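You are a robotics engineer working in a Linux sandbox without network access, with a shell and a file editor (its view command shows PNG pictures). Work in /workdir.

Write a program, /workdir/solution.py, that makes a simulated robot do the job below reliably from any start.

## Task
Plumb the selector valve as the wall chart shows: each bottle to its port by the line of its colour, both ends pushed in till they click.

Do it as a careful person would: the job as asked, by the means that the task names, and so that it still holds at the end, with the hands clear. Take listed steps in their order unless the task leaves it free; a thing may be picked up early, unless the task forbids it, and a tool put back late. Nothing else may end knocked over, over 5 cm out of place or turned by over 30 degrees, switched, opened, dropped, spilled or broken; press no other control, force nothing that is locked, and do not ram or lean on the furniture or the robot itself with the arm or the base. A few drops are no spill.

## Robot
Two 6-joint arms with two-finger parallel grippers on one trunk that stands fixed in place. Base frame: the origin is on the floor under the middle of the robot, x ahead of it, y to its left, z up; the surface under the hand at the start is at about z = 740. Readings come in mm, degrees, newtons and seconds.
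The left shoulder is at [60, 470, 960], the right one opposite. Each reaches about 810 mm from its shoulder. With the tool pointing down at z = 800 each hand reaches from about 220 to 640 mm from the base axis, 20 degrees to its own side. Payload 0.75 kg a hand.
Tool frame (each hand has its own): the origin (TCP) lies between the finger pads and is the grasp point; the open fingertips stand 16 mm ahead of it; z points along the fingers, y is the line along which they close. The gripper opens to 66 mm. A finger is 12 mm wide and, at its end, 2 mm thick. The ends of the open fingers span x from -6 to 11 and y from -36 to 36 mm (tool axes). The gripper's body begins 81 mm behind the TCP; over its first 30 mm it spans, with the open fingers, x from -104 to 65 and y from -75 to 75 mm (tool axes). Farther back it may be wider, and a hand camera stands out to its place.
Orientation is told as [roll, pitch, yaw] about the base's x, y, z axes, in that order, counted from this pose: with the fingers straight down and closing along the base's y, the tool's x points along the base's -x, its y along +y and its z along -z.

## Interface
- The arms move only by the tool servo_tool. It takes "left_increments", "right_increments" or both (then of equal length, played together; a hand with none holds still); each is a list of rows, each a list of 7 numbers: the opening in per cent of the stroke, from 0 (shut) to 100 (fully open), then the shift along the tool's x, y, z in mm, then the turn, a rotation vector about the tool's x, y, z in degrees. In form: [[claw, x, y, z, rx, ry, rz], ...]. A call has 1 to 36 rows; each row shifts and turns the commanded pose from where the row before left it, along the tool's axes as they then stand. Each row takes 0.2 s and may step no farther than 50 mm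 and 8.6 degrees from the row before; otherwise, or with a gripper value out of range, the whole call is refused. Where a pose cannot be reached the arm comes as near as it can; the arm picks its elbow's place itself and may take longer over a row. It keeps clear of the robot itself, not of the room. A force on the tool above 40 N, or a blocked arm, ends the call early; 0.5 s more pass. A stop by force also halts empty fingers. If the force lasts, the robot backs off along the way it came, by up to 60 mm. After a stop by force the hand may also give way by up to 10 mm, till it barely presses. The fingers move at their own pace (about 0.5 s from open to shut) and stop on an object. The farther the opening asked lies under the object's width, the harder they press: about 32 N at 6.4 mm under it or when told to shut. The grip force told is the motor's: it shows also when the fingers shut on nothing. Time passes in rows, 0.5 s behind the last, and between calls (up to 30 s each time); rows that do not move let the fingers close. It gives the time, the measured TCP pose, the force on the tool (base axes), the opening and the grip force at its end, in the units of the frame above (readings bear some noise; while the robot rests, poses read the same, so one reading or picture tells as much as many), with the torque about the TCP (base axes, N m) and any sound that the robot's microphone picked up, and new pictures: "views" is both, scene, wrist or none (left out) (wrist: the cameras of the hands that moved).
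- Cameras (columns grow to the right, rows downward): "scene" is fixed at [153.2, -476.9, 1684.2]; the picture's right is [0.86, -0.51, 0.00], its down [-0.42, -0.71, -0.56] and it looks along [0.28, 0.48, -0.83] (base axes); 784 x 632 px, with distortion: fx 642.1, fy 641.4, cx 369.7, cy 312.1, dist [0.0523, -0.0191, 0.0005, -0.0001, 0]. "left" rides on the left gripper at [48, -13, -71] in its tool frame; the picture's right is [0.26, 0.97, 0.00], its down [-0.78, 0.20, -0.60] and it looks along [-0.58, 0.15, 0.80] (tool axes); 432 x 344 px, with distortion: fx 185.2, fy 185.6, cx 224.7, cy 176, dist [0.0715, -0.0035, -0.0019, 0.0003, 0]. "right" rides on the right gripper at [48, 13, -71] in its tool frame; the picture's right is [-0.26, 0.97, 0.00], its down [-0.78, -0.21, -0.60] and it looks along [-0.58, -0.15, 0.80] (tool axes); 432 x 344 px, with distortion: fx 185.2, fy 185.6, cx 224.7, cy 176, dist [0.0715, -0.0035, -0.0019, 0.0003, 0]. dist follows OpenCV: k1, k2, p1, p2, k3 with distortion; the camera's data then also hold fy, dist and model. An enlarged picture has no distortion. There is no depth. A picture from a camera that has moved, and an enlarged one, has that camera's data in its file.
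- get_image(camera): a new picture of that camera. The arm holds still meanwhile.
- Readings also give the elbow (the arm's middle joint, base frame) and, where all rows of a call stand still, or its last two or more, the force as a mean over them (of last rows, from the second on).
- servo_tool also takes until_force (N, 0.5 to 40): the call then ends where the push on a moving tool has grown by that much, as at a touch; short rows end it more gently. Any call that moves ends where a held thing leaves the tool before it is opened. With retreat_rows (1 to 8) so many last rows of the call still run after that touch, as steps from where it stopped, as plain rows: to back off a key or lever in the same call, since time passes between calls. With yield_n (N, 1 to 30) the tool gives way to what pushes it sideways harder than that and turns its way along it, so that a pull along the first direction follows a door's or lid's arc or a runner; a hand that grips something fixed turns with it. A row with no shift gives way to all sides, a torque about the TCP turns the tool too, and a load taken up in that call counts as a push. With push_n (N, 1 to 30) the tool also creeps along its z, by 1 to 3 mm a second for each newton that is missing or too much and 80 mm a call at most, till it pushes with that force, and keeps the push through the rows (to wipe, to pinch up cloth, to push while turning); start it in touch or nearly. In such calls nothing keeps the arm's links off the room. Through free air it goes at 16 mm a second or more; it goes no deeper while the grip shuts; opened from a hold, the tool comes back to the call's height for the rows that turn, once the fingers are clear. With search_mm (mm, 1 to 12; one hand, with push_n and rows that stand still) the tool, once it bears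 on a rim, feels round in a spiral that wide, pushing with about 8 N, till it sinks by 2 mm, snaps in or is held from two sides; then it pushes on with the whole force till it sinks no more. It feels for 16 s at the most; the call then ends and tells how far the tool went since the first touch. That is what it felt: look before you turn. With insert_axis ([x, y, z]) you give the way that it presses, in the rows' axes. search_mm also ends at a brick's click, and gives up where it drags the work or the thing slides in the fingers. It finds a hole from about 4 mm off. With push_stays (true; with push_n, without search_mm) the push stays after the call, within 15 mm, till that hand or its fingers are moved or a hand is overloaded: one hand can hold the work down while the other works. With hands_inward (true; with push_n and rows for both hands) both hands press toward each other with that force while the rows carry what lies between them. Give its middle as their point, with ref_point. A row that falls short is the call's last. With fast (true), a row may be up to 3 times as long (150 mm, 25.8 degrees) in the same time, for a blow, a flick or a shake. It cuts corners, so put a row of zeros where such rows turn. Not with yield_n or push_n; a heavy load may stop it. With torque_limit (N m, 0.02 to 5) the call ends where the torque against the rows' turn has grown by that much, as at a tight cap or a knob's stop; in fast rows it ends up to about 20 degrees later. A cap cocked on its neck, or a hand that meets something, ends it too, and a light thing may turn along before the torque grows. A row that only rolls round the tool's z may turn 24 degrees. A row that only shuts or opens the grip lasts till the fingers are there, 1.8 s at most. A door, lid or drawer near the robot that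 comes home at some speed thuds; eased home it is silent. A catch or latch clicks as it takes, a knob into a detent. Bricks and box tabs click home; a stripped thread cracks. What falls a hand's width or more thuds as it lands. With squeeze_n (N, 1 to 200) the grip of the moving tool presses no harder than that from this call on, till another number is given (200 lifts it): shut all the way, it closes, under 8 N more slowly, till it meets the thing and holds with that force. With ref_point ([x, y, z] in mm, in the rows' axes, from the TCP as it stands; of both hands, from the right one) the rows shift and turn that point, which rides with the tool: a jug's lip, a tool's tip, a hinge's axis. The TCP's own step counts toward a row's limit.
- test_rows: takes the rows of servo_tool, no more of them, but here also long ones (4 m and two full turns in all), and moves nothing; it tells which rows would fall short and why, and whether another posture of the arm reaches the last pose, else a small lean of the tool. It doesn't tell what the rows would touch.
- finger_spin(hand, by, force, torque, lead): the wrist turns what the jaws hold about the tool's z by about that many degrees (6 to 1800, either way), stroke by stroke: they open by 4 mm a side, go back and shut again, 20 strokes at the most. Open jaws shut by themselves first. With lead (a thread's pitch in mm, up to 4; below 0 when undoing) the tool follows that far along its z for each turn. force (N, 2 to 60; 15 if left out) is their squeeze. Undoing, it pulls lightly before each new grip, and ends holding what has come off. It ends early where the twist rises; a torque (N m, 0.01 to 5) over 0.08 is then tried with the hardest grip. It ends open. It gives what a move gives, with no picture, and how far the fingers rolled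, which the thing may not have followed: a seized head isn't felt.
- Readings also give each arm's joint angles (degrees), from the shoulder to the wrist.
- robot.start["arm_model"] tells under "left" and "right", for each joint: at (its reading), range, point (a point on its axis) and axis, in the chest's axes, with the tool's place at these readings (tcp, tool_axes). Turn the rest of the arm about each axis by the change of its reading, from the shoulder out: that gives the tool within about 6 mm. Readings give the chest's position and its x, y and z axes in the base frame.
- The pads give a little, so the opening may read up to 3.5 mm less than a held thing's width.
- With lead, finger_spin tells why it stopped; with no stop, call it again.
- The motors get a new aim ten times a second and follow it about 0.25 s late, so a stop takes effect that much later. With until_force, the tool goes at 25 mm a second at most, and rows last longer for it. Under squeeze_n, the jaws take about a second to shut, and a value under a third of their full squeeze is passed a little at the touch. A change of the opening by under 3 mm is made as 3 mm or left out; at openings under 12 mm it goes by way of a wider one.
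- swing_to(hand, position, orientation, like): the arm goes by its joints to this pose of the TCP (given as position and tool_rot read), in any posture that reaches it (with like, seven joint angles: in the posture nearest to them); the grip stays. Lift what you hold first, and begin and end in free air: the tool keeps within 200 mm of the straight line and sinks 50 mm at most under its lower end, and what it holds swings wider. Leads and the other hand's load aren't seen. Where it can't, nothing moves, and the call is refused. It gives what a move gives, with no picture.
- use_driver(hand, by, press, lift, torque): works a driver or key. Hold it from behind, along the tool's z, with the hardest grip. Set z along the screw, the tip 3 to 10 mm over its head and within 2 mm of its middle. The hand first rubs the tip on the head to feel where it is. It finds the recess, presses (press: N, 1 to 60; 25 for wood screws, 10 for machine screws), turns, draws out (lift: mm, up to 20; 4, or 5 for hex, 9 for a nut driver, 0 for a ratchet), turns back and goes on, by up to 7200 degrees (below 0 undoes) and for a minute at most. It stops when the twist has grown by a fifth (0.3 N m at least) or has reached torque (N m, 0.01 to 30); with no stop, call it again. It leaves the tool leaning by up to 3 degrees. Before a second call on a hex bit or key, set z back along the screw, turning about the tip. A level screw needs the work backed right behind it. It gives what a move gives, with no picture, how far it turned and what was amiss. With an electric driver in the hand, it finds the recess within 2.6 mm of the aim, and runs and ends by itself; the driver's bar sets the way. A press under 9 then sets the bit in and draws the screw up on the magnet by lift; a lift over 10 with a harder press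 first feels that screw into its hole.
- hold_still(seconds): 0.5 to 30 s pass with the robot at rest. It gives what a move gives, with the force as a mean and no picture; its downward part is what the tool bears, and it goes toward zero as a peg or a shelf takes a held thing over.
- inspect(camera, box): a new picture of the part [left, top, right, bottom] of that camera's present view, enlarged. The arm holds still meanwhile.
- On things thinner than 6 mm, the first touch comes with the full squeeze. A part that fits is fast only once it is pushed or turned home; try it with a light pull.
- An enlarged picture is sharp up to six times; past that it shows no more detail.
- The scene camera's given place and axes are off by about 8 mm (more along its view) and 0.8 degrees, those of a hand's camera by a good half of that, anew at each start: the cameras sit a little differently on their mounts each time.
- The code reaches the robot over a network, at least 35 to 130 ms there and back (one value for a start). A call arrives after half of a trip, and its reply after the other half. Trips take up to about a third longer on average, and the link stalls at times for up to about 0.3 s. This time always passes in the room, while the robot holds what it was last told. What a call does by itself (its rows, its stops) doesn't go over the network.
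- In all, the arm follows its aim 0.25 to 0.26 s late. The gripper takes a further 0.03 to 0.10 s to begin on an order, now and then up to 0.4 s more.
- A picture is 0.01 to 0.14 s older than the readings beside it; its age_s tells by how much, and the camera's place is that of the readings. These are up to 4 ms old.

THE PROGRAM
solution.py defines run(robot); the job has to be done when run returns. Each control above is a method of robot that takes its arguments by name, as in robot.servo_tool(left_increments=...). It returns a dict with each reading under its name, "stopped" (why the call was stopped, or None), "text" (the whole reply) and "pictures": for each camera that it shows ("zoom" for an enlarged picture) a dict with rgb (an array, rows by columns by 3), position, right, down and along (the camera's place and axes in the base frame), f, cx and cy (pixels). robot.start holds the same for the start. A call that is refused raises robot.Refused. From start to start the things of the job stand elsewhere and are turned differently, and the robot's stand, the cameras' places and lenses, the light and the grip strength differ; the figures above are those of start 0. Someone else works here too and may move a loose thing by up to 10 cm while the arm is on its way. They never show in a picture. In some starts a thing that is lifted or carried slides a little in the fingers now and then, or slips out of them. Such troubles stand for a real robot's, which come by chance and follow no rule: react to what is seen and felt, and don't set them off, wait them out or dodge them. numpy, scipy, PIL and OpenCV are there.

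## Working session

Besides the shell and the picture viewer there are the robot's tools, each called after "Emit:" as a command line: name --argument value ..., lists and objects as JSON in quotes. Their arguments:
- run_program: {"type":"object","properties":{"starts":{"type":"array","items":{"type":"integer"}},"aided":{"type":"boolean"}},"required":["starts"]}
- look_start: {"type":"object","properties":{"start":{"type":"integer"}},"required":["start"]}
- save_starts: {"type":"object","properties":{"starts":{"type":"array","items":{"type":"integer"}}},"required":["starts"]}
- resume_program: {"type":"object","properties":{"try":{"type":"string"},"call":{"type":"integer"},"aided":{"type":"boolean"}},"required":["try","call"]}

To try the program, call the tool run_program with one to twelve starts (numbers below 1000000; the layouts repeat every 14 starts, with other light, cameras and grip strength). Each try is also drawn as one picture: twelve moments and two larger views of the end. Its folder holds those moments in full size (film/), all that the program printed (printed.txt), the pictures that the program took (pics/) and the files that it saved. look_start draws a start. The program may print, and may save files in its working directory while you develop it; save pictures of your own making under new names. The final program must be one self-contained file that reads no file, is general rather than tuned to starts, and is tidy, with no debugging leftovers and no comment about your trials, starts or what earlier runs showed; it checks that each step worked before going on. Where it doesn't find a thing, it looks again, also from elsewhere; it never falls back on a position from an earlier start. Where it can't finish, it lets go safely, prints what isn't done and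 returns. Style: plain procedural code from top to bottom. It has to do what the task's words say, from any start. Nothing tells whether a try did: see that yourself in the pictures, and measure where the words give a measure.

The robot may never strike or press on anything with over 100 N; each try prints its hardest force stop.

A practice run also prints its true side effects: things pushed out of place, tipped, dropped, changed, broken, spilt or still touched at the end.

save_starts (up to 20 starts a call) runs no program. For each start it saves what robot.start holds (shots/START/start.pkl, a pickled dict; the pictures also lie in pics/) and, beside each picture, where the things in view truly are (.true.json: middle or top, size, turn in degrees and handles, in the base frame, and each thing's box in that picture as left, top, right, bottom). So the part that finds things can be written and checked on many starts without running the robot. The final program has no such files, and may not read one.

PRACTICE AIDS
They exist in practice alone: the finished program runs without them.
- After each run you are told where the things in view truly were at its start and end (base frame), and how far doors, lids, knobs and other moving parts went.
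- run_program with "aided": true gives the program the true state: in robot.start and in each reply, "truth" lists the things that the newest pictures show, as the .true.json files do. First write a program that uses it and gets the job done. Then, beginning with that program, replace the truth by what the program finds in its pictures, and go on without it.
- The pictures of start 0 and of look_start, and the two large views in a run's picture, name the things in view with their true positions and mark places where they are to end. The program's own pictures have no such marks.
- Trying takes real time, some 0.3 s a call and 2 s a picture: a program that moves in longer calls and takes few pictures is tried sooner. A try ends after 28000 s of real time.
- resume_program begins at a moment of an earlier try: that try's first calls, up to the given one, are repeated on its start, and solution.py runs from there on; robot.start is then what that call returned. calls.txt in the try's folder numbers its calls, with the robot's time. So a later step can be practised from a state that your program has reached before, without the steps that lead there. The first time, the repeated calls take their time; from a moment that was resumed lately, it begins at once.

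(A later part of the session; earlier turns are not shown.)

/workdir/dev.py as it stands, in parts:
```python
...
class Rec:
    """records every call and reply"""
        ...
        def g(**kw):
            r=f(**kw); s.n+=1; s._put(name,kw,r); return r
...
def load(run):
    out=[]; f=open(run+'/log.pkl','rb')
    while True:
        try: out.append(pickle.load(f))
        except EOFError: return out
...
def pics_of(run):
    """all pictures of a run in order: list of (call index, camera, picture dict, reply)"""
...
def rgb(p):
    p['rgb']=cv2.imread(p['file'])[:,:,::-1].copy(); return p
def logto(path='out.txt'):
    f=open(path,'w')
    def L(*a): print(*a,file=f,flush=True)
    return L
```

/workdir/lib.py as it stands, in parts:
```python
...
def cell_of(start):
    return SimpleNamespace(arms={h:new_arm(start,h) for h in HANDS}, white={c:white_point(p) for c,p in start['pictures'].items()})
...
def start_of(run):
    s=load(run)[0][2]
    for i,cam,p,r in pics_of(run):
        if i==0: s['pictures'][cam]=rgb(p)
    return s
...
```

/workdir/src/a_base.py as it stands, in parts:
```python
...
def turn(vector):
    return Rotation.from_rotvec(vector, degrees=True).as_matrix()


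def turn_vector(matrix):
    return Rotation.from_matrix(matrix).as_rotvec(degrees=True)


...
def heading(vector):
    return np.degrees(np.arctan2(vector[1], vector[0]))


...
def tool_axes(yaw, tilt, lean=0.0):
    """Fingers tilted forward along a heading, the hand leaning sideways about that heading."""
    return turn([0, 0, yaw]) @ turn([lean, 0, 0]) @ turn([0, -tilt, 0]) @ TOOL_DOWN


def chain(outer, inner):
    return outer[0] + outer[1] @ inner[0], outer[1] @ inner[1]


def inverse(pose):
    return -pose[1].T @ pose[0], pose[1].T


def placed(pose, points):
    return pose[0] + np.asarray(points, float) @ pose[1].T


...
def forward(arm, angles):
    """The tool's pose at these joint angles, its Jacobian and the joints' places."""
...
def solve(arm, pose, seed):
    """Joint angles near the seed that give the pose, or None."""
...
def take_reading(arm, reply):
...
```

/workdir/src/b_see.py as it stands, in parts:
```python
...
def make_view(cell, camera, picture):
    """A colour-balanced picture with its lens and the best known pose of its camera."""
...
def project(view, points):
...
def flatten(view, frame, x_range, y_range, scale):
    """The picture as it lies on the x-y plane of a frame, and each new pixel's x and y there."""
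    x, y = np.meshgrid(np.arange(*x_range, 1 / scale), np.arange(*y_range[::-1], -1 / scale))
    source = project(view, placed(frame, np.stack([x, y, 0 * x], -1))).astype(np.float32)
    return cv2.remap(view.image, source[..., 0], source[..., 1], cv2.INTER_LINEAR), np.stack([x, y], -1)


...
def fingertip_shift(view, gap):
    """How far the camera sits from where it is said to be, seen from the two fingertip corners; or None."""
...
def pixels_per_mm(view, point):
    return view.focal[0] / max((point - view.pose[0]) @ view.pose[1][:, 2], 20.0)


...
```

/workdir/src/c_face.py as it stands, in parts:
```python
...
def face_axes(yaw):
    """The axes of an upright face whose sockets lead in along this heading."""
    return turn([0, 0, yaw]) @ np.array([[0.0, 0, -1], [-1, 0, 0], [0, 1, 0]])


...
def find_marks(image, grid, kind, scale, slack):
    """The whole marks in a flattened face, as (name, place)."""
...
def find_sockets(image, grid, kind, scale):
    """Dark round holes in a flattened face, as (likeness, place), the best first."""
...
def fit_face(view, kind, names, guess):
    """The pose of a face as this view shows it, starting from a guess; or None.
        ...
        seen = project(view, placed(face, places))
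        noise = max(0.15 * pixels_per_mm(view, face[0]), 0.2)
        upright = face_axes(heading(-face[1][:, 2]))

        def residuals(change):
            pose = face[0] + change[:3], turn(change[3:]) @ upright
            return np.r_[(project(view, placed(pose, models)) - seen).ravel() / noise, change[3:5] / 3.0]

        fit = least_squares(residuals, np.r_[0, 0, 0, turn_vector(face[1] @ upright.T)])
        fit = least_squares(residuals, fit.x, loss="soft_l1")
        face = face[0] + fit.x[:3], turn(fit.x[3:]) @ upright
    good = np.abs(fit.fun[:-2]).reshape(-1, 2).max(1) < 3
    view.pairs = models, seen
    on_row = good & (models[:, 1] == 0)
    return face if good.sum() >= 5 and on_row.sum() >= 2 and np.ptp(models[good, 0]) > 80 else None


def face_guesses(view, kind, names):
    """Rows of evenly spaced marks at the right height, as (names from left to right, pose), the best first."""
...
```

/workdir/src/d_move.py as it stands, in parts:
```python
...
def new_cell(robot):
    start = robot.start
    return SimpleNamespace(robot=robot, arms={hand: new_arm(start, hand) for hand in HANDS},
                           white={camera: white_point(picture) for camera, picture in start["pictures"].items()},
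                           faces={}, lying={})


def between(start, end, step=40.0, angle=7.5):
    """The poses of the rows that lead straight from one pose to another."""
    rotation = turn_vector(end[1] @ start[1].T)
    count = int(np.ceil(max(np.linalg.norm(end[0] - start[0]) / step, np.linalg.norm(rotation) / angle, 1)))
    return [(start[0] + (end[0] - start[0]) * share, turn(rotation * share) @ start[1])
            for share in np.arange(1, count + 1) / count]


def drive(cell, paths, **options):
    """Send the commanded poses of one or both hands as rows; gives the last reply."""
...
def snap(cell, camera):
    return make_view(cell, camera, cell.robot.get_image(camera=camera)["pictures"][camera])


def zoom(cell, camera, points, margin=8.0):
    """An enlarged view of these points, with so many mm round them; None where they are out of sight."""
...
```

```bash
cd /workdir; cat > solution.py <<'EOF'
import sys; sys.path.insert(0,'/workdir')
from lib import *
from dev import logto
def run(robot):
    robot=Rec(robot); L=logto(); cell=new_cell(robot); rng=np.random.default_rng(0); data={}
    def go(h,pose):
        a=cell.arms[h]; drive(cell,{h:between(a.aim,pose)+[pose]*4})
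    for h,kind in (('left','station'),('right','valve')):
        a=cell.arms[h]; data[h]=[]
        go(h,(np.array([300,150*SIDE[h],960.]),tool_axes(0,0)))
        v=zoom(cell,h,placed(a.pose,[TIP+[0,33,0],TIP-[0,33,0]]),18); a.tip_shift=fingertip_shift(v,a.gap); L(a.tip_shift)
        go(h,(np.array([340,150*SIDE[h],950.]),tool_axes(0,40)))
        v=snap(cell,h); g=face_guesses(v,kind,None); L(len(g))
        for names,guess in g[:4]:
            v=zoom(cell,h,placed(guess,[[-135,0,0],[135,0,0],[-135,40,0],[135,40,0]]),15); f=fit_face(v,kind,names,guess); L(names,guess[0],f)
            if f: break
        yaw=heading(-f[1][:,2]); A=face_axes(yaw); F=(f[0],A)
        k=0
        while k<26:
            u,z,d=rng.uniform(-110,110),rng.uniform(60,130),rng.uniform(50,130); dy=rng.uniform(-15,15)+u*0.1; t=rng.uniform(15,35); lean=-SIDE[h]*rng.uniform(-5,30)
            P=(placed(F,[u,z,d]),tool_axes(yaw+dy,t,lean)); q=solve(a,P,a.angles)
            if q is None or q[2]<20 or (kind=='station' and d<80 and t<25): continue
            k+=1; q0=a.angles.copy(); go(h,P)
            v=zoom(cell,h,placed(F,[[-135,-10,0],[135,-10,0],[-135,40,0],[135,40,0]]),25); f2=fit_face(v,kind,names,F)
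            if f2:
                v.image=None; v.q=a.angles.copy(); v.dq=a.angles-q0; data[h].append((v,f2,*v.pairs)); L('  face',f2[0],turn_vector(f2[1]@A.T),len(v.pairs[0]))
            else: L('  none')
        go(h,(np.array([300,250*SIDE[h],960.]),tool_axes(0,0)))
    pickle.dump((data,cell.arms,snap(cell,'scene') and 0),open('data.pkl','wb'))
EOF
```

```text
(no output)
```

Emit:
run_program --starts '[0,4]' --aided true

```text
start 0: the program ran to its end; ended at 142 s after 117 calls; force stops 0; side effects: none; picture: runs/011_start0/film.png
truly, at the start (base frame, mm): green line middle [237.0, 9.0, 743.0]; green connector middle [227.0, 250.0, 747.0], turned -2.0 degrees; red line middle [272.0, -30.0, 743.0]; red connector middle [261.0, 210.0, 747.0], turned -10.0 degrees; red connector middle [283.0, -271.0, 747.0], turned -3.0 degrees; purple line middle [327.0, -22.0, 743.0]; purple connector middle [325.0, 219.0, 747.0], turned -7.0 degrees; purple connector middle [328.0, -263.0, 747.0], turned -4.0 degrees; yellow line middle [358.0, -55.0, 743.0]; yellow connector middle [356.0, 186.0, 747.0], turned -7.0 degrees; yellow connector middle [359.0, -295.0, 747.0], turned -6.0 degrees; blue line middle [395.0, -23.0, 743.0]; blue connector middle [392.0, 218.0, 747.0], turned -5.0 degrees; blue connector middle [397.0, -263.0, 747.0], turned -6.0 degrees; bottle station middle [538.0, 138.0, 826.0], turned -62.0 degrees; selector valve middle [601.0, -161.0, 797.0], turned -83.0 degrees
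truly, at the end (base frame, mm): green line middle [237.0, 9.0, 743.0]; green connector middle [227.0, 250.0, 747.0], turned -2.0 degrees; green connector middle [247.0, -232.0, 747.0], turned -6.0 degrees; red line middle [272.0, -30.0, 743.0]; red connector middle [261.0, 210.0, 747.0], turned -10.0 degrees; red connector middle [283.0, -271.0, 747.0], turned -3.0 degrees; purple line middle [327.0, -22.0, 743.0]; purple connector middle [325.0, 219.0, 747.0], turned -7.0 degrees; purple connector middle [328.0, -263.0, 747.0], turned -4.0 degrees; yellow line middle [358.0, -55.0, 743.0]; yellow connector middle [356.0, 186.0, 747.0], turned -7.0 degrees; yellow connector middle [359.0, -295.0, 747.0], turned -6.0 degrees; blue line middle [395.0, -23.0, 743.0]; blue connector middle [392.0, 218.0, 747.0], turned -5.0 degrees; blue connector middle [397.0, -263.0, 747.0], turned -6.0 degrees; bottle station middle [538.0, 138.0, 826.0], turned -62.0 degrees

start 4: the program crashed; ended at 5 s after 4 calls; force stops 0; side effects: none; picture: runs/011_start4/film.png
truly, at the start (base frame, mm): green line middle [208.0, -24.0, 743.0]; green connector middle [195.0, 217.0, 747.0], turned -1.0 degrees; red line middle [266.0, -55.0, 743.0]; red connector middle [279.0, 186.0, 747.0], turned -12.0 degrees; red connector middle [252.0, -295.0, 747.0], turned -7.0 degrees; purple line middle [294.0, 11.0, 743.0]; purple connector middle [324.0, 250.0, 747.0], turned -15.0 degrees; purple connector middle [264.0, -228.0, 747.0], turned -10.0 degrees; yellow line middle [358.0, -20.0, 743.0]; yellow connector middle [362.0, 221.0, 747.0], turned -8.0 degrees; yellow connector middle [354.0, -261.0, 747.0], turned -7.0 degrees; blue line middle [439.0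, -54.0, 743.0]; blue connector middle [460.0, 186.0, 747.0], turned -11.0 degrees; blue connector middle [418.0, -294.0, 747.0], turned -12.0 degrees; selector valve middle [551.0, -169.0, 797.0], turned -101.0 degrees; bottle station middle [580.0, 119.0, 826.0], turned -99.0 degrees
truly, at the end (base frame, mm): green line middle [208.0, -24.0, 743.0]; green connector middle [195.0, 217.0, 747.0], turned -1.0 degrees; green connector middle [221.0, -264.0, 747.0], turned -5.0 degrees; red line middle [266.0, -55.0, 743.0]; red connector middle [279.0, 186.0, 747.0], turned -12.0 degrees; red connector middle [252.0, -295.0, 747.0], turned -7.0 degrees; purple line middle [294.0, 11.0, 743.0]; purple connector middle [324.0, 250.0, 747.0], turned -15.0 degrees; purple connector middle [264.0, -228.0, 747.0], turned -10.0 degrees; yellow line middle [358.0, -20.0, 743.0]; yellow connector middle [362.0, 221.0, 747.0], turned -8.0 degrees; yellow connector middle [354.0, -261.0, 747.0], turned -7.0 degrees; blue line middle [439.0, -54.0, 743.0]; blue connector middle [460.0, 186.0, 747.0], turned -11.0 degrees; blue connector middle [418.0, -294.0, 747.0], turned -12.0 degrees; bottle station middle [580.0, 119.0, 826.0], turned -99.0 degrees
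Traceback (most recent call last):
  File "solution.py", line 17, in run
    yaw=heading(-f[1][:,2]); A=face_axes(yaw); F=(f[0],A)
                 ^
UnboundLocalError: cannot access local variable 'f' where it is not associated with a value
```

```bash
cd /workdir; grep -c face runs/011_start0/out.txt; grep -n none runs/011_start0/out.txt | wc -l; cat runs/011_start4/out.txt; cat > t24.py <<'EOF'
from lib import *
import sys
data,arms,_=pickle.load(open(sys.argv[1]+'/data.pkl','rb'))
for h,O in data.items():
    arm=arms[h]; print(h,len(O))
    # gravity lever of each joint: torque of unit weight at gripper
    def grav(q):
        pose,J,pts=forward(arm,q); com=placed(pose,[-8,0,-110.]); 
        return np.array([np.cross(com-pts[j],-UP)@J[3:,j] for j in range(6)])/300
    G=[grav(o[0].q) for o in O]
    if h=='left': print('grav range',np.min(G,0),np.max(G,0))
    def fitm(use):
        def per(x):
            f=(O[0][1][0]+x[:3],turn([x[3],x[4],0])@face_axes(heading(-O[0][1][1][:,2])+x[5])); out=[]
            for (v,face,models,seen),g in zip(O,G):
                cam=chain(inverse(v.tool),v.pose); R=turn(x[12:15]); w=SimpleNamespace(**vars(v))
                dq=x[6:12]+x[18:24]*g+x[24:30]*np.sign(v.dq)+x[30:36]*np.tanh(g*10)+x[36:42]*(v.q-O[0][0].q)/30
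                w.pose=chain(forward(arm,v.q+dq)[0],(TIP+x[15:18]+R@(cam[0]-TIP),R@cam[1]))
                out.append((project(w,placed(f,models))-seen)/pixels_per_mm(v,face[0]))
            return out
        groups=dict(face=[0,1,2,5],lean=[3,4],off=range(6,12),rot=range(12,15),pos=range(15,18),sag=range(18,24),dirn=range(24,30),flip=range(30,36),gain=range(36,42))
        idx=[i for u in use for i in groups[u]]
        def full(y): x=np.zeros(42); x[idx]=y; return x
        sig=np.r_[[100]*3,2,2,100,[2]*6,[1]*3,[3]*3,[2]*6,[1]*18]
        y=least_squares(lambda y:np.r_[np.concatenate(per(full(y))).ravel()/0.4,y/sig[idx]],np.zeros(len(idx)),max_nfev=8).x; x=full(y)
        r=per(x); print('  ',use[3:],'rms',np.concatenate(r).std().round(2),'view',np.sqrt(np.mean([(e.mean(0)**2).sum() for e in r])).round(2),'face',O[0][1][0]+x[:3],' '.join(f'{u}{x[list(groups[u])]}' for u in use[1:]))
    B=['face','off','rot']
    for extra in ([],['lean'],['pos'],['sag'],['dirn'],['flip'],['gain'],['pos','sag','dirn','flip']): fitm(B+extra)
EOF
time python3 t24.py runs/011_start0; rm -f view/m.png; python3 mont.py 2 700 runs/011_start4/pics/00[1-9]*.png
```

```text
0
52
[ 4.33 -0.25  1.27]
0
left 0Traceback (most recent call last):
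  File "/workdir/t24.py", line 11, in <module>
    if h=='left': print('grav range',np.min(G,0),np.max(G,0))
                                     ~~~~~~^^^^^
    return _wrapreduction(a, np.minimum, 'min', axis, None, out,
                          keepdims=keepdims, initial=initial, where=where)
    return ufunc.reduce(obj, axis, dtype, out, **passkwargs)
           ~~~~~~~~~~~~^^^^^^^^^^^^^^^^^^^^^^^^^^^^^^^^^^^^^
ValueError: zero-size array to reduction operation minimum which has no identity

real	0m0.391s
user	0m0.511s
sys	0m0.026s
```

View /workdir/view/m.png

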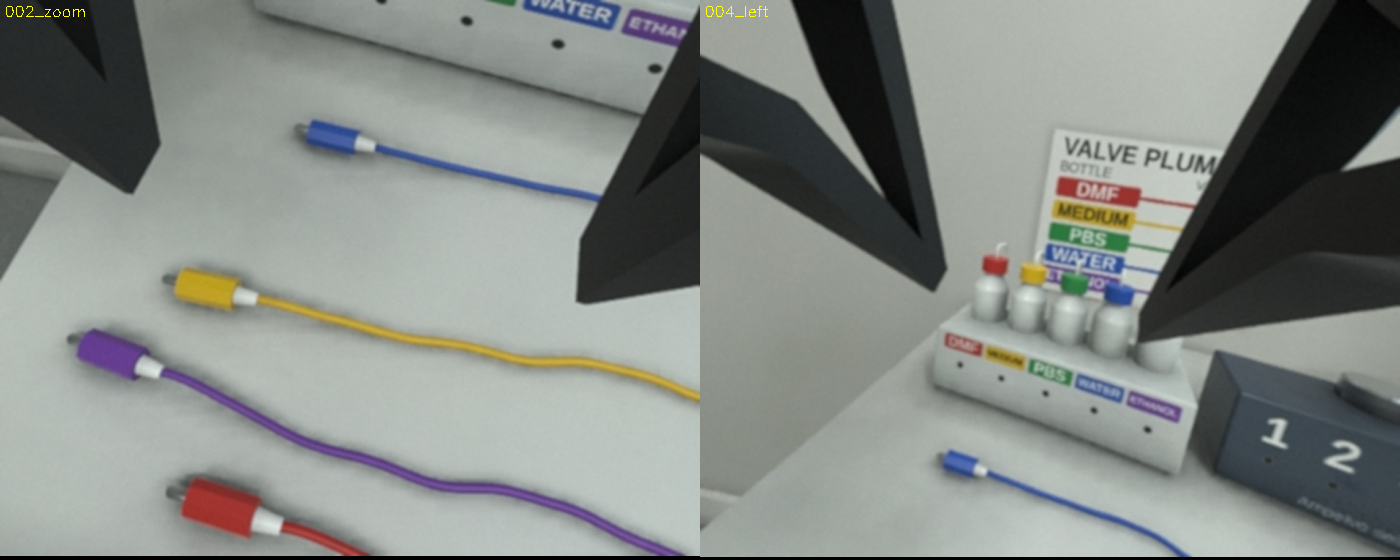

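```bash
cd /workdir; head -5 runs/011_start0/out.txt; rm -f view/m.png; python3 mont.py 4 400 $(ls runs/011_start0/pics/*.png | sed -n '5,10p;36,37p')
```

```text
[-0.66  7.03  2.45]
1
['red', 'yellow', 'green', 'blue', 'purple'] [518.67 124.19 780.17] (array([509.21, 122.85, 787.56]), array([[ 0.43,  0.  , -0.9 ],
       [-0.9 , -0.06, -0.43],
       [-0.06,  1.  , -0.02]]))
```

View /workdir/view/m.png

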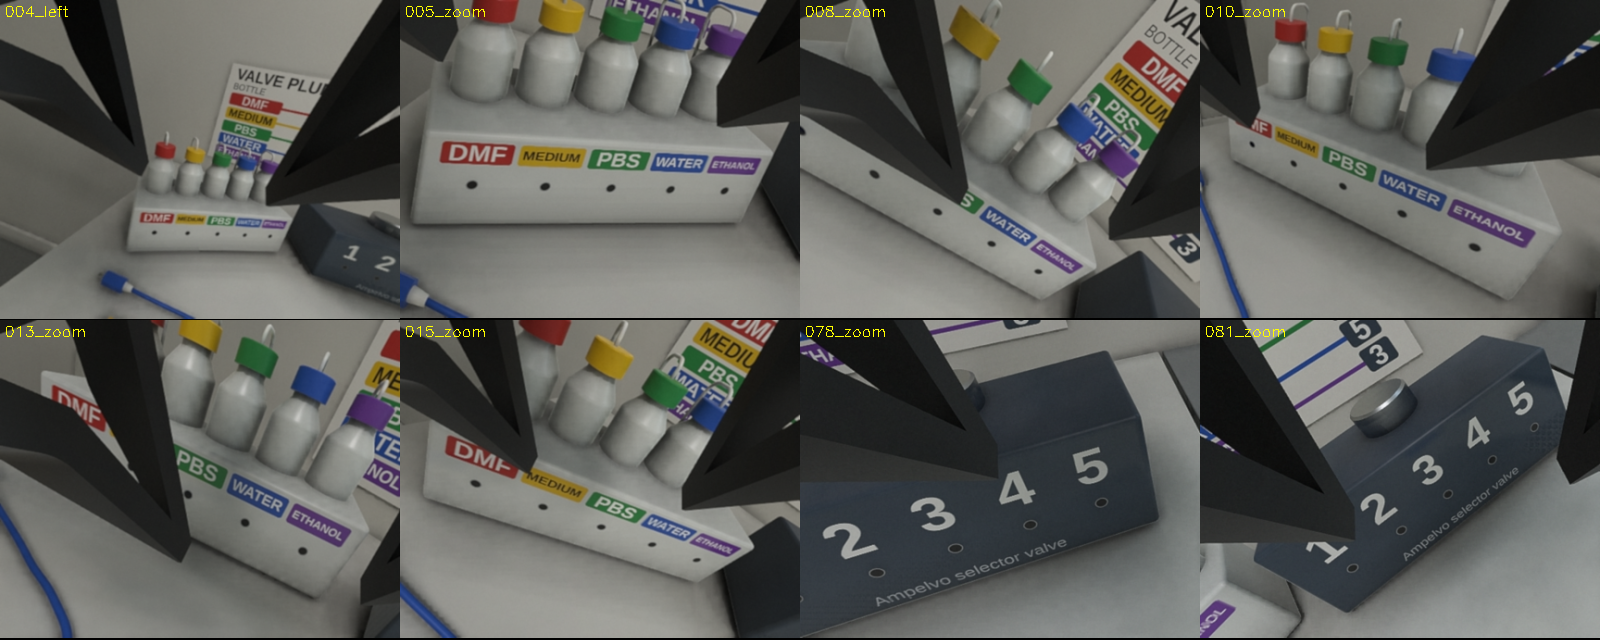

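```bash
cd /workdir; cat > t25.py <<'EOF'
from lib import *
run='runs/011_start0'
s=start_of(run); cell=cell_of(s); cell.arms['left'].tip_shift=np.array([-0.65,7.05,2.4])
F=(np.array([509.2,122.85,787.56]),face_axes(25.5)); names=list(HUES)
for i,cam,p,r in pics_of(run)[6:10]:
    v=make_view(cell,'left',rgb(p)); print(p['file'],v.pose[0],v.focal,fit_face(v,'station',names,F))
    image,grid=flatten(v,F,(-185,185),(-50,90),3.0)
    so=find_sockets(image,grid,'station',3.0); print([(round(float(q),2),p) for q,p in so][:12]); print(find_marks(image,grid,'station',3.0,0.2))
EOF
python3 t25.py; sed -n 5,8p runs/011_start0/out.txt;  grep -n "face" runs/011_start0/out.txt | head -3
```

```text
runs/011_start0/pics/008_zoom.png [395.73  65.87 901.97] [225. 225.] None
[(0.99, array([-52.04,  -2.22])), (0.99, array([-1.59, -5.85])), (0.99, array([49.16, -9.55])), (0.98, array([100.14, -13.29]))]
[('blue', array([51.1 , 14.18])), ('purple', array([102.33,  10.49]))]
runs/011_start0/pics/010_zoom.png [383.59   6.7  936.15] [265.7 265.7] None
[(0.99, array([97.71, -8.39])), (0.99, array([46.45, -4.99])), (0.99, array([-4.89, -1.55])), (0.99, array([-56.34,   1.85])), (0.98, array([-107.88,    5.33]))]
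[('red', array([-101.3 ,   28.36])), ('yellow', array([-54.47,  26.67])), ('green', array([-2.92, 23.21])), ('blue', array([48.21, 19.82])), ('purple', array([99.42, 16.37]))]
runs/011_start0/pics/013_zoom.png [374.43 -20.29 864.76] [271.1 271.1] None
[(1.0, array([104.03,  -1.62])), (0.99, array([53.39,  1.86])), (0.82, array([3.41, 5.54]))]
[('red', array([-95.13,  36.68])), ('green', array([ 6.99, 29.43])), ('blue', array([55.09, 25.85])), ('purple', array([105.72,  22.41]))]
runs/011_start0/pics/015_zoom.png [367.8  132.03 905.43] [230.8 230.8] None
[(0.99, array([-104.29,  -10.65])), (0.99, array([-51.29, -15.69])), (0.98, array([  2.66, -20.82])), (0.98, array([ 57.68, -26.05])), (0.97, array([113.68, -31.37]))]
[('red', array([-103.95,   13.83])), ('yellow', array([-48.79,   9.41])), ('green', array([4.73, 4.7 ])), ('blue', array([59.79, -0.27])), ('purple', array([115.76,  -5.37]))]
       [-0.06,  1.  , -0.02]]))
  none
  none
  none
```

```bash
cd /workdir; sed -i 's/fit = least_squares(residuals, np.r_\[0, 0, 0, turn_vector(face\[1\] @ upright.T)\])/fit = least_squares(residuals, np.zeros(6))/' src/c_face.py
cat > t26.py <<'EOF'
from lib import *
run='runs/011_start0'
s=start_of(run); cell=cell_of(s); cell.arms['left'].tip_shift=np.array([-0.65,7.05,2.4]); cell.arms['right'].tip_shift=np.array([-7.19,-3.34,3.19])
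G={'station':(np.array([504,120,785.]),face_axes(25.5)),'valve':(np.array([551,-157,780.]),face_axes(11))}; NAMES={'station':list(HUES),'valve':[1,2,3,4,5]}
log=load(run); data={h:[] for h in HANDS}; prev={}
for i,cam,p,r in pics_of(run)[3:-1]:
    h=log[i][1]['camera']; kind='station' if h=='left' else 'valve'; a=cell.arms[h]; q0=a.angles.copy(); take_reading(a,r)
    v=make_view(cell,h,rgb(p)); f=fit_face(v,kind,NAMES[kind],G[kind]) if cam=='zoom' else None
    if f and np.abs(a.angles-q0).max()>1: v.image=None; v.q=solve(a,v.tool,a.angles); v.dq=a.angles-q0; data[h].append((v,f,*v.pairs))
pickle.dump((data,cell.arms,0),open(run+'/data.pkl','wb'))
EOF
python3 t26.py; time python3 t24.py runs/011_start0
```

```text
left 24
grav range [ 0.    1.35  0.89  0.02 -0.05 -0.  ] [0.   1.96 1.06 0.21 0.16 0.01]
   [] rms 0.41 view 0.38 face [501.41 104.87 781.45] off[-0.03  0.22 -0.68  2.49 -2.56  2.95] rot[-0.57  0.04 -0.28]
   ['lean'] rms 0.26 view 0.31 face [498.73 106.05 770.07] off[-0.02  1.4  -0.74  2.63 -2.77  3.5 ] rot[-0.72  0.2   0.28] lean[-0.41  3.05]
   ['pos'] rms 0.34 view 0.26 face [501.76 104.51 780.54] off[-0.02  0.09 -0.54  2.57 -2.69  2.55] rot[-0.62 -0.28 -0.64] pos[ 0.56 -0.06  1.85]
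   ['sag'] rms 0.34 view 0.25 face [501.38 105.16 783.06] off[-0.02 -0.15 -0.13  2.51 -2.55  2.44] rot[-0.58 -0.1  -0.75] sag[ 0.    0.1  -0.42 -0.32 -0.8  -1.15]
   ['dirn'] rms 0.4 view 0.36 face [501.3  104.84 781.58] off[-0.02  0.19 -0.65  2.49 -2.55  3.12] rot[-0.58  0.07 -0.09] dirn[-0.01  0.03  0.01 -0.    0.   -0.  ]
   ['flip'] rms 0.34 view 0.26 face [501.22 105.03 782.36] off[-0.03  0.06 -0.42  2.61 -2.61  2.31] rot[-0.54 -0.17 -0.91] flip[ 0.    0.02 -0.1  -0.09 -0.14 -1.07]
   ['gain'] rms 0.34 view 0.24 face [501.05 104.9  781.46] off[-0.02  0.11 -0.53  2.67 -2.58  1.84] rot[-0.56 -0.17 -1.33] gain[-0.03  0.1   0.1   0.08  0.15 -0.04]
   ['pos', 'sag', 'dirn', 'flip'] rms 0.3 view 0.2 face [501.65 104.67 781.16] off[-0.02  0.25 -0.71  2.58 -2.61  2.48] rot[-0.51 -0.42 -0.62] pos[0.76 0.1  1.59] sag[ 0.   -0.14  0.35  0.91 -0.53 -0.4 ] dirn[ 0.01  0.03  0.02 -0.01 -0.01  0.04] flip[ 0.    0.06 -0.18 -0.17 -0.03 -0.98]
right 25
   [] rms 0.59 view 0.65 face [ 551.75 -155.79  802.07] off[-0.01 -2.52 -0.19  2.73  0.84 -1.24] rot[ 0.49 -0.35  1.1 ]
   ['lean'] rms 0.58 view 0.64 face [ 551.7  -155.62  803.28] off[-0.01 -2.69 -0.13  2.73  0.84 -1.68] rot[ 0.36 -0.32  1.55] lean[0.23 0.26]
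   ['pos'] rms 0.57 view 0.63 face [ 550.57 -156.19  800.46] off[-0.01 -2.63  0.03  2.76  0.72 -0.14] rot[ 0.47 -0.58 -0.03] pos[ 1.4  -0.49  1.14]
   ['sag'] rms 0.43 view 0.5 face [ 555.32 -153.45  797.91] off[-0.01 -0.79 -0.35  2.77  0.89  0.45] rot[ 0.5  -0.37 -0.59] sag[ 0.   -0.45 -0.78 -1.74  0.11  2.55]
   ['dirn'] rms 0.53 view 0.61 face [ 552.23 -155.4   800.35] off[-0.02 -2.27 -0.34  2.76  0.86 -0.68] rot[ 0.43 -0.37  0.52] dirn[ 0.03 -0.01  0.01  0.07 -0.03 -0.02]
   ['flip'] rms 0.54 view 0.59 face [ 553.23 -154.92  805.07] off[-0.01 -2.19 -0.26  2.76  0.85 -0.97] rot[ 0.65 -0.07  0.76] flip[ 0.   -0.55 -0.06 -0.35 -0.13  1.38]
   ['gain'] rms 0.26 view 0.24 face [ 549.74 -156.13  798.43] off[-0.02 -2.55  0.11  2.74  1.06 -0.03] rot[ 0.51 -0.4  -0.03] gain[ 0.43  0.63  0.49  0.04  0.31 -0.08]
   ['pos', 'sag', 'dirn', 'flip'] rms 0.41 view 0.47 face [ 554.32 -153.46  797.25] off[-0.01 -0.68 -0.21  2.79  0.98 -0.13] rot[ 0.54 -0.46 -0.04] pos[0.73 0.43 0.09] sag[-0.   -0.42 -0.77 -1.23  0.48  0.57] dirn[ 0.01  0.01  0.01  0.   -0.02  0.02] flip[-0.   -0.17 -0.05 -0.05 -0.18  1.41]
real	0m10.208s
user	0m11.772s
sys	0m0.032s
```

```bash
cd /workdir && ls && wc -l src/*.py lib.py dev.py t15.py && cat src/a_base.py
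```

```text
__pycache__
ba.pkl
dev.py
geo.py
lib.py
mont.py
obs.pkl
pics
runs
shots
solution.py
src
start0
t1.py
t10.py
t11.py
t12.py
t13.py
t14.py
t15.py
t16.py
t17.py
t18.py
t19.py
t2.py
t20.py
t21.py
t22.py
t23.py
t24.py
t25.py
t26.py
t3.py
t4.py
t5.py
t6.py
t7.py
t8.py
t9.py
view
  161 src/a_base.py
  207 src/b_see.py
  164 src/c_face.py
   95 src/d_move.py
   25 lib.py
   55 dev.py
   71 t15.py
  778 total
"""Plumb the selector valve as the wall chart shows.

Units are mm, degrees and newtons.  A pose is a pair (position, axes); the axes are the columns of a matrix.
"""
from itertools import permutations, product
from types import SimpleNamespace

import cv2
import numpy as np
from scipy.optimize import least_squares, linear_sum_assignment
from scipy.spatial.transform import Rotation

HANDS = ("left", "right")
SIDE = {"left": 1.0, "right": -1.0}
UP = np.array([0.0, 0.0, 1.0])
TOOL_DOWN = np.diag([-1.0, 1.0, -1.0])
TABLE = 740.0
STROKE = 66.0
TIP = np.array([9.0, 0.0, 15.5])        # tool frame: midway between the fingertip corners that face the camera
JOINTS = [0, 1, 3, 4, 5, 6]
PLAY_LOW = np.array([-0.2, -1.4, -0.3, -0.2, -0.3, -0.1])      # how far friction lets a joint trail its command
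PLAY_HIGH = np.array([0.15, 0.6, 0.55, 0.1, 0.2, 0.3])

HUES = {"red": 0.0, "yellow": 44.0, "green": 133.0, "blue": 222.0, "purple": 270.0}

# A plug's frame lies in the middle of its eight-sided body, with x along the pin.
PLUG_RADIUS = 6.5
PLUG_HALF = 13.0
PIN = 9.0
COLLAR = 11.0
PRISM = np.array([[x, r * np.cos(a), r * np.sin(a)] for x in (-PLUG_HALF, PLUG_HALF)
                  for r in [PLUG_RADIUS / np.cos(np.pi / 8)] for a in np.pi / 8 + np.arange(8) * np.pi / 4])

# A face's frame lies in the middle of its row of sockets: x to the right, y up, z out towards the robot.
# Over each socket is a mark: a coloured label on the bottle station, a number on the valve.
FACES = {"station": dict(width=270.0, pitch=50.0, height=32.0, mark_size=(46.0, 16.0)),
         "valve": dict(width=240.0, pitch=44.0, height=32.0, mark_size=(18.0, 24.5))}
MARK_PLACE = {**{colour: (0.0, 24.0) for colour in HUES},
              1: (-0.1, 27.2), 2: (-0.1, 28.0), 3: (0.7, 28.5), 4: (0.8, 28.2), 5: (-0.2, 29.0)}
DIGITS = """
..###... .+####.. ..####.. ....##+. .######.
.####... .######. .######. ...####. .######.
.+.##... .#+..##. .##..##+ ..+####. .##.....
...##... .....##. .....##. ..##+##. .##+#+..
...##... ....##+. ...###+. .##.+##. .######.
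...##... ...###.. ...####. +#+.+##. .#+..##+
...##... ..##+... .....##+ ######## .....+#+
...##... .##+.... +##..+#+ ######## +#+..##+
.++####. +######. .######. ....+##. .######.
+######+ .######+ ..####+. .....#+. ..####..
"""
GLYPHS = np.array([[[".+#".index(c) / 2 for c in word] for word in row.split()]
                   for row in DIGITS.strip().splitlines()], np.float32).transpose(1, 0, 2)


class Trouble(Exception):
    """A step did not work."""


# ---------------------------------------------------------------- geometry

def turn(vector):
    return Rotation.from_rotvec(vector, degrees=True).as_matrix()


def turn_vector(matrix):
    return Rotation.from_matrix(matrix).as_rotvec(degrees=True)


def unit(vector):
    return vector / np.linalg.norm(vector)


def heading(vector):
    return np.degrees(np.arctan2(vector[1], vector[0]))


def swing(start, end):
    """The shortest turn that takes one direction into another."""
    axis = np.cross(unit(start), unit(end))
    return turn(axis / max(np.linalg.norm(axis), 1e-9) * np.degrees(np.arctan2(np.linalg.norm(axis), unit(start) @ unit(end))))


def tool_axes(yaw, tilt, lean=0.0):
    """Fingers tilted forward along a heading, the hand leaning sideways about that heading."""
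    return turn([0, 0, yaw]) @ turn([lean, 0, 0]) @ turn([0, -tilt, 0]) @ TOOL_DOWN


def chain(outer, inner):
    return outer[0] + outer[1] @ inner[0], outer[1] @ inner[1]


def inverse(pose):
    return -pose[1].T @ pose[0], pose[1].T


def placed(pose, points):
    return pose[0] + np.asarray(points, float) @ pose[1].T


# ---------------------------------------------------------------- arm model

def forward(arm, angles):
    """The tool's pose at these joint angles, its Jacobian and the joints' places."""
    shift, axes, lines = np.zeros(3), np.eye(3), []
    for point, axis, change in zip(arm.points, arm.axes, angles - arm.rest):
        lines.append((shift + axes @ point, axes @ axis))
        step = cv2.Rodrigues(axis * np.radians(change))[0]
        shift, axes = shift + axes @ (point - step @ point), axes @ step
    pose = chain((shift, axes), arm.rest_pose)
    points, directions = np.array(lines).transpose(1, 0, 2)
    return pose, np.hstack([np.radians(np.cross(directions, pose[0] - points)), directions]).T, points


def solve(arm, pose, seed):
    """Joint angles near the seed that give the pose, or None."""
    angles = np.array(seed, float)
    for _ in range(40):
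        at, jacobian, _ = forward(arm, angles)
        miss = np.r_[pose[0] - at[0], turn_vector(pose[1] @ at[1].T)]
        if np.abs(miss).max() < 0.005:
            return angles
        step = np.linalg.lstsq(jacobian, miss, rcond=1e-6)[0]
        angles += step * min(1.0, 15.0 / max(np.abs(step).max(), 1e-9))
    return None


def new_arm(start, hand):
    model = start["arm_model"][hand]
    chest = np.array(start["chest position"])
    arm = SimpleNamespace(
        hand=hand, points=np.array(model["point"])[JOINTS] + chest,
        axes=np.array([unit(np.array(model["axis"][j])) for j in JOINTS]),
        rest=np.array(model["at"])[JOINTS], limits=np.array(model["range"])[JOINTS],
        rest_pose=(np.array(model["tcp"]) + chest, Rotation.from_matrix(np.array(model["tool_axes"]).T).as_matrix()),
        claw=100.0, skew=np.eye(3), tip_shift=np.zeros(3), held=None)
    take_reading(arm, start)
    arm.aim = arm.pose
    arm.mount = chain(inverse(arm.pose), camera_pose(start["pictures"][hand]))
    return arm


def take_reading(arm, reply):
    hand = arm.hand
    arm.pose = (np.array(reply[hand + "_position"]),
                Rotation.from_euler("xyz", reply[hand + "_tool_rot"], degrees=True).as_matrix() @ TOOL_DOWN)
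    read = np.array(reply[hand + "_joint angles"])[JOINTS]
    finer = solve(arm, arm.pose, read)
    arm.angles = finer if finer is not None and np.abs(finer - read).max() < 1.0 else read
    arm.gap = reply[hand + "_finger_gap"]
    arm.force = np.array(reply[hand + "_contact_force"])


def true_pose(arm):
    """The read pose, corrected by the tilt that the hand's camera has shown."""
    return arm.pose[0], arm.skew @ arm.pose[1]


def as_read(arm, pose):
    return pose[0], arm.skew.T @ pose[1]
```

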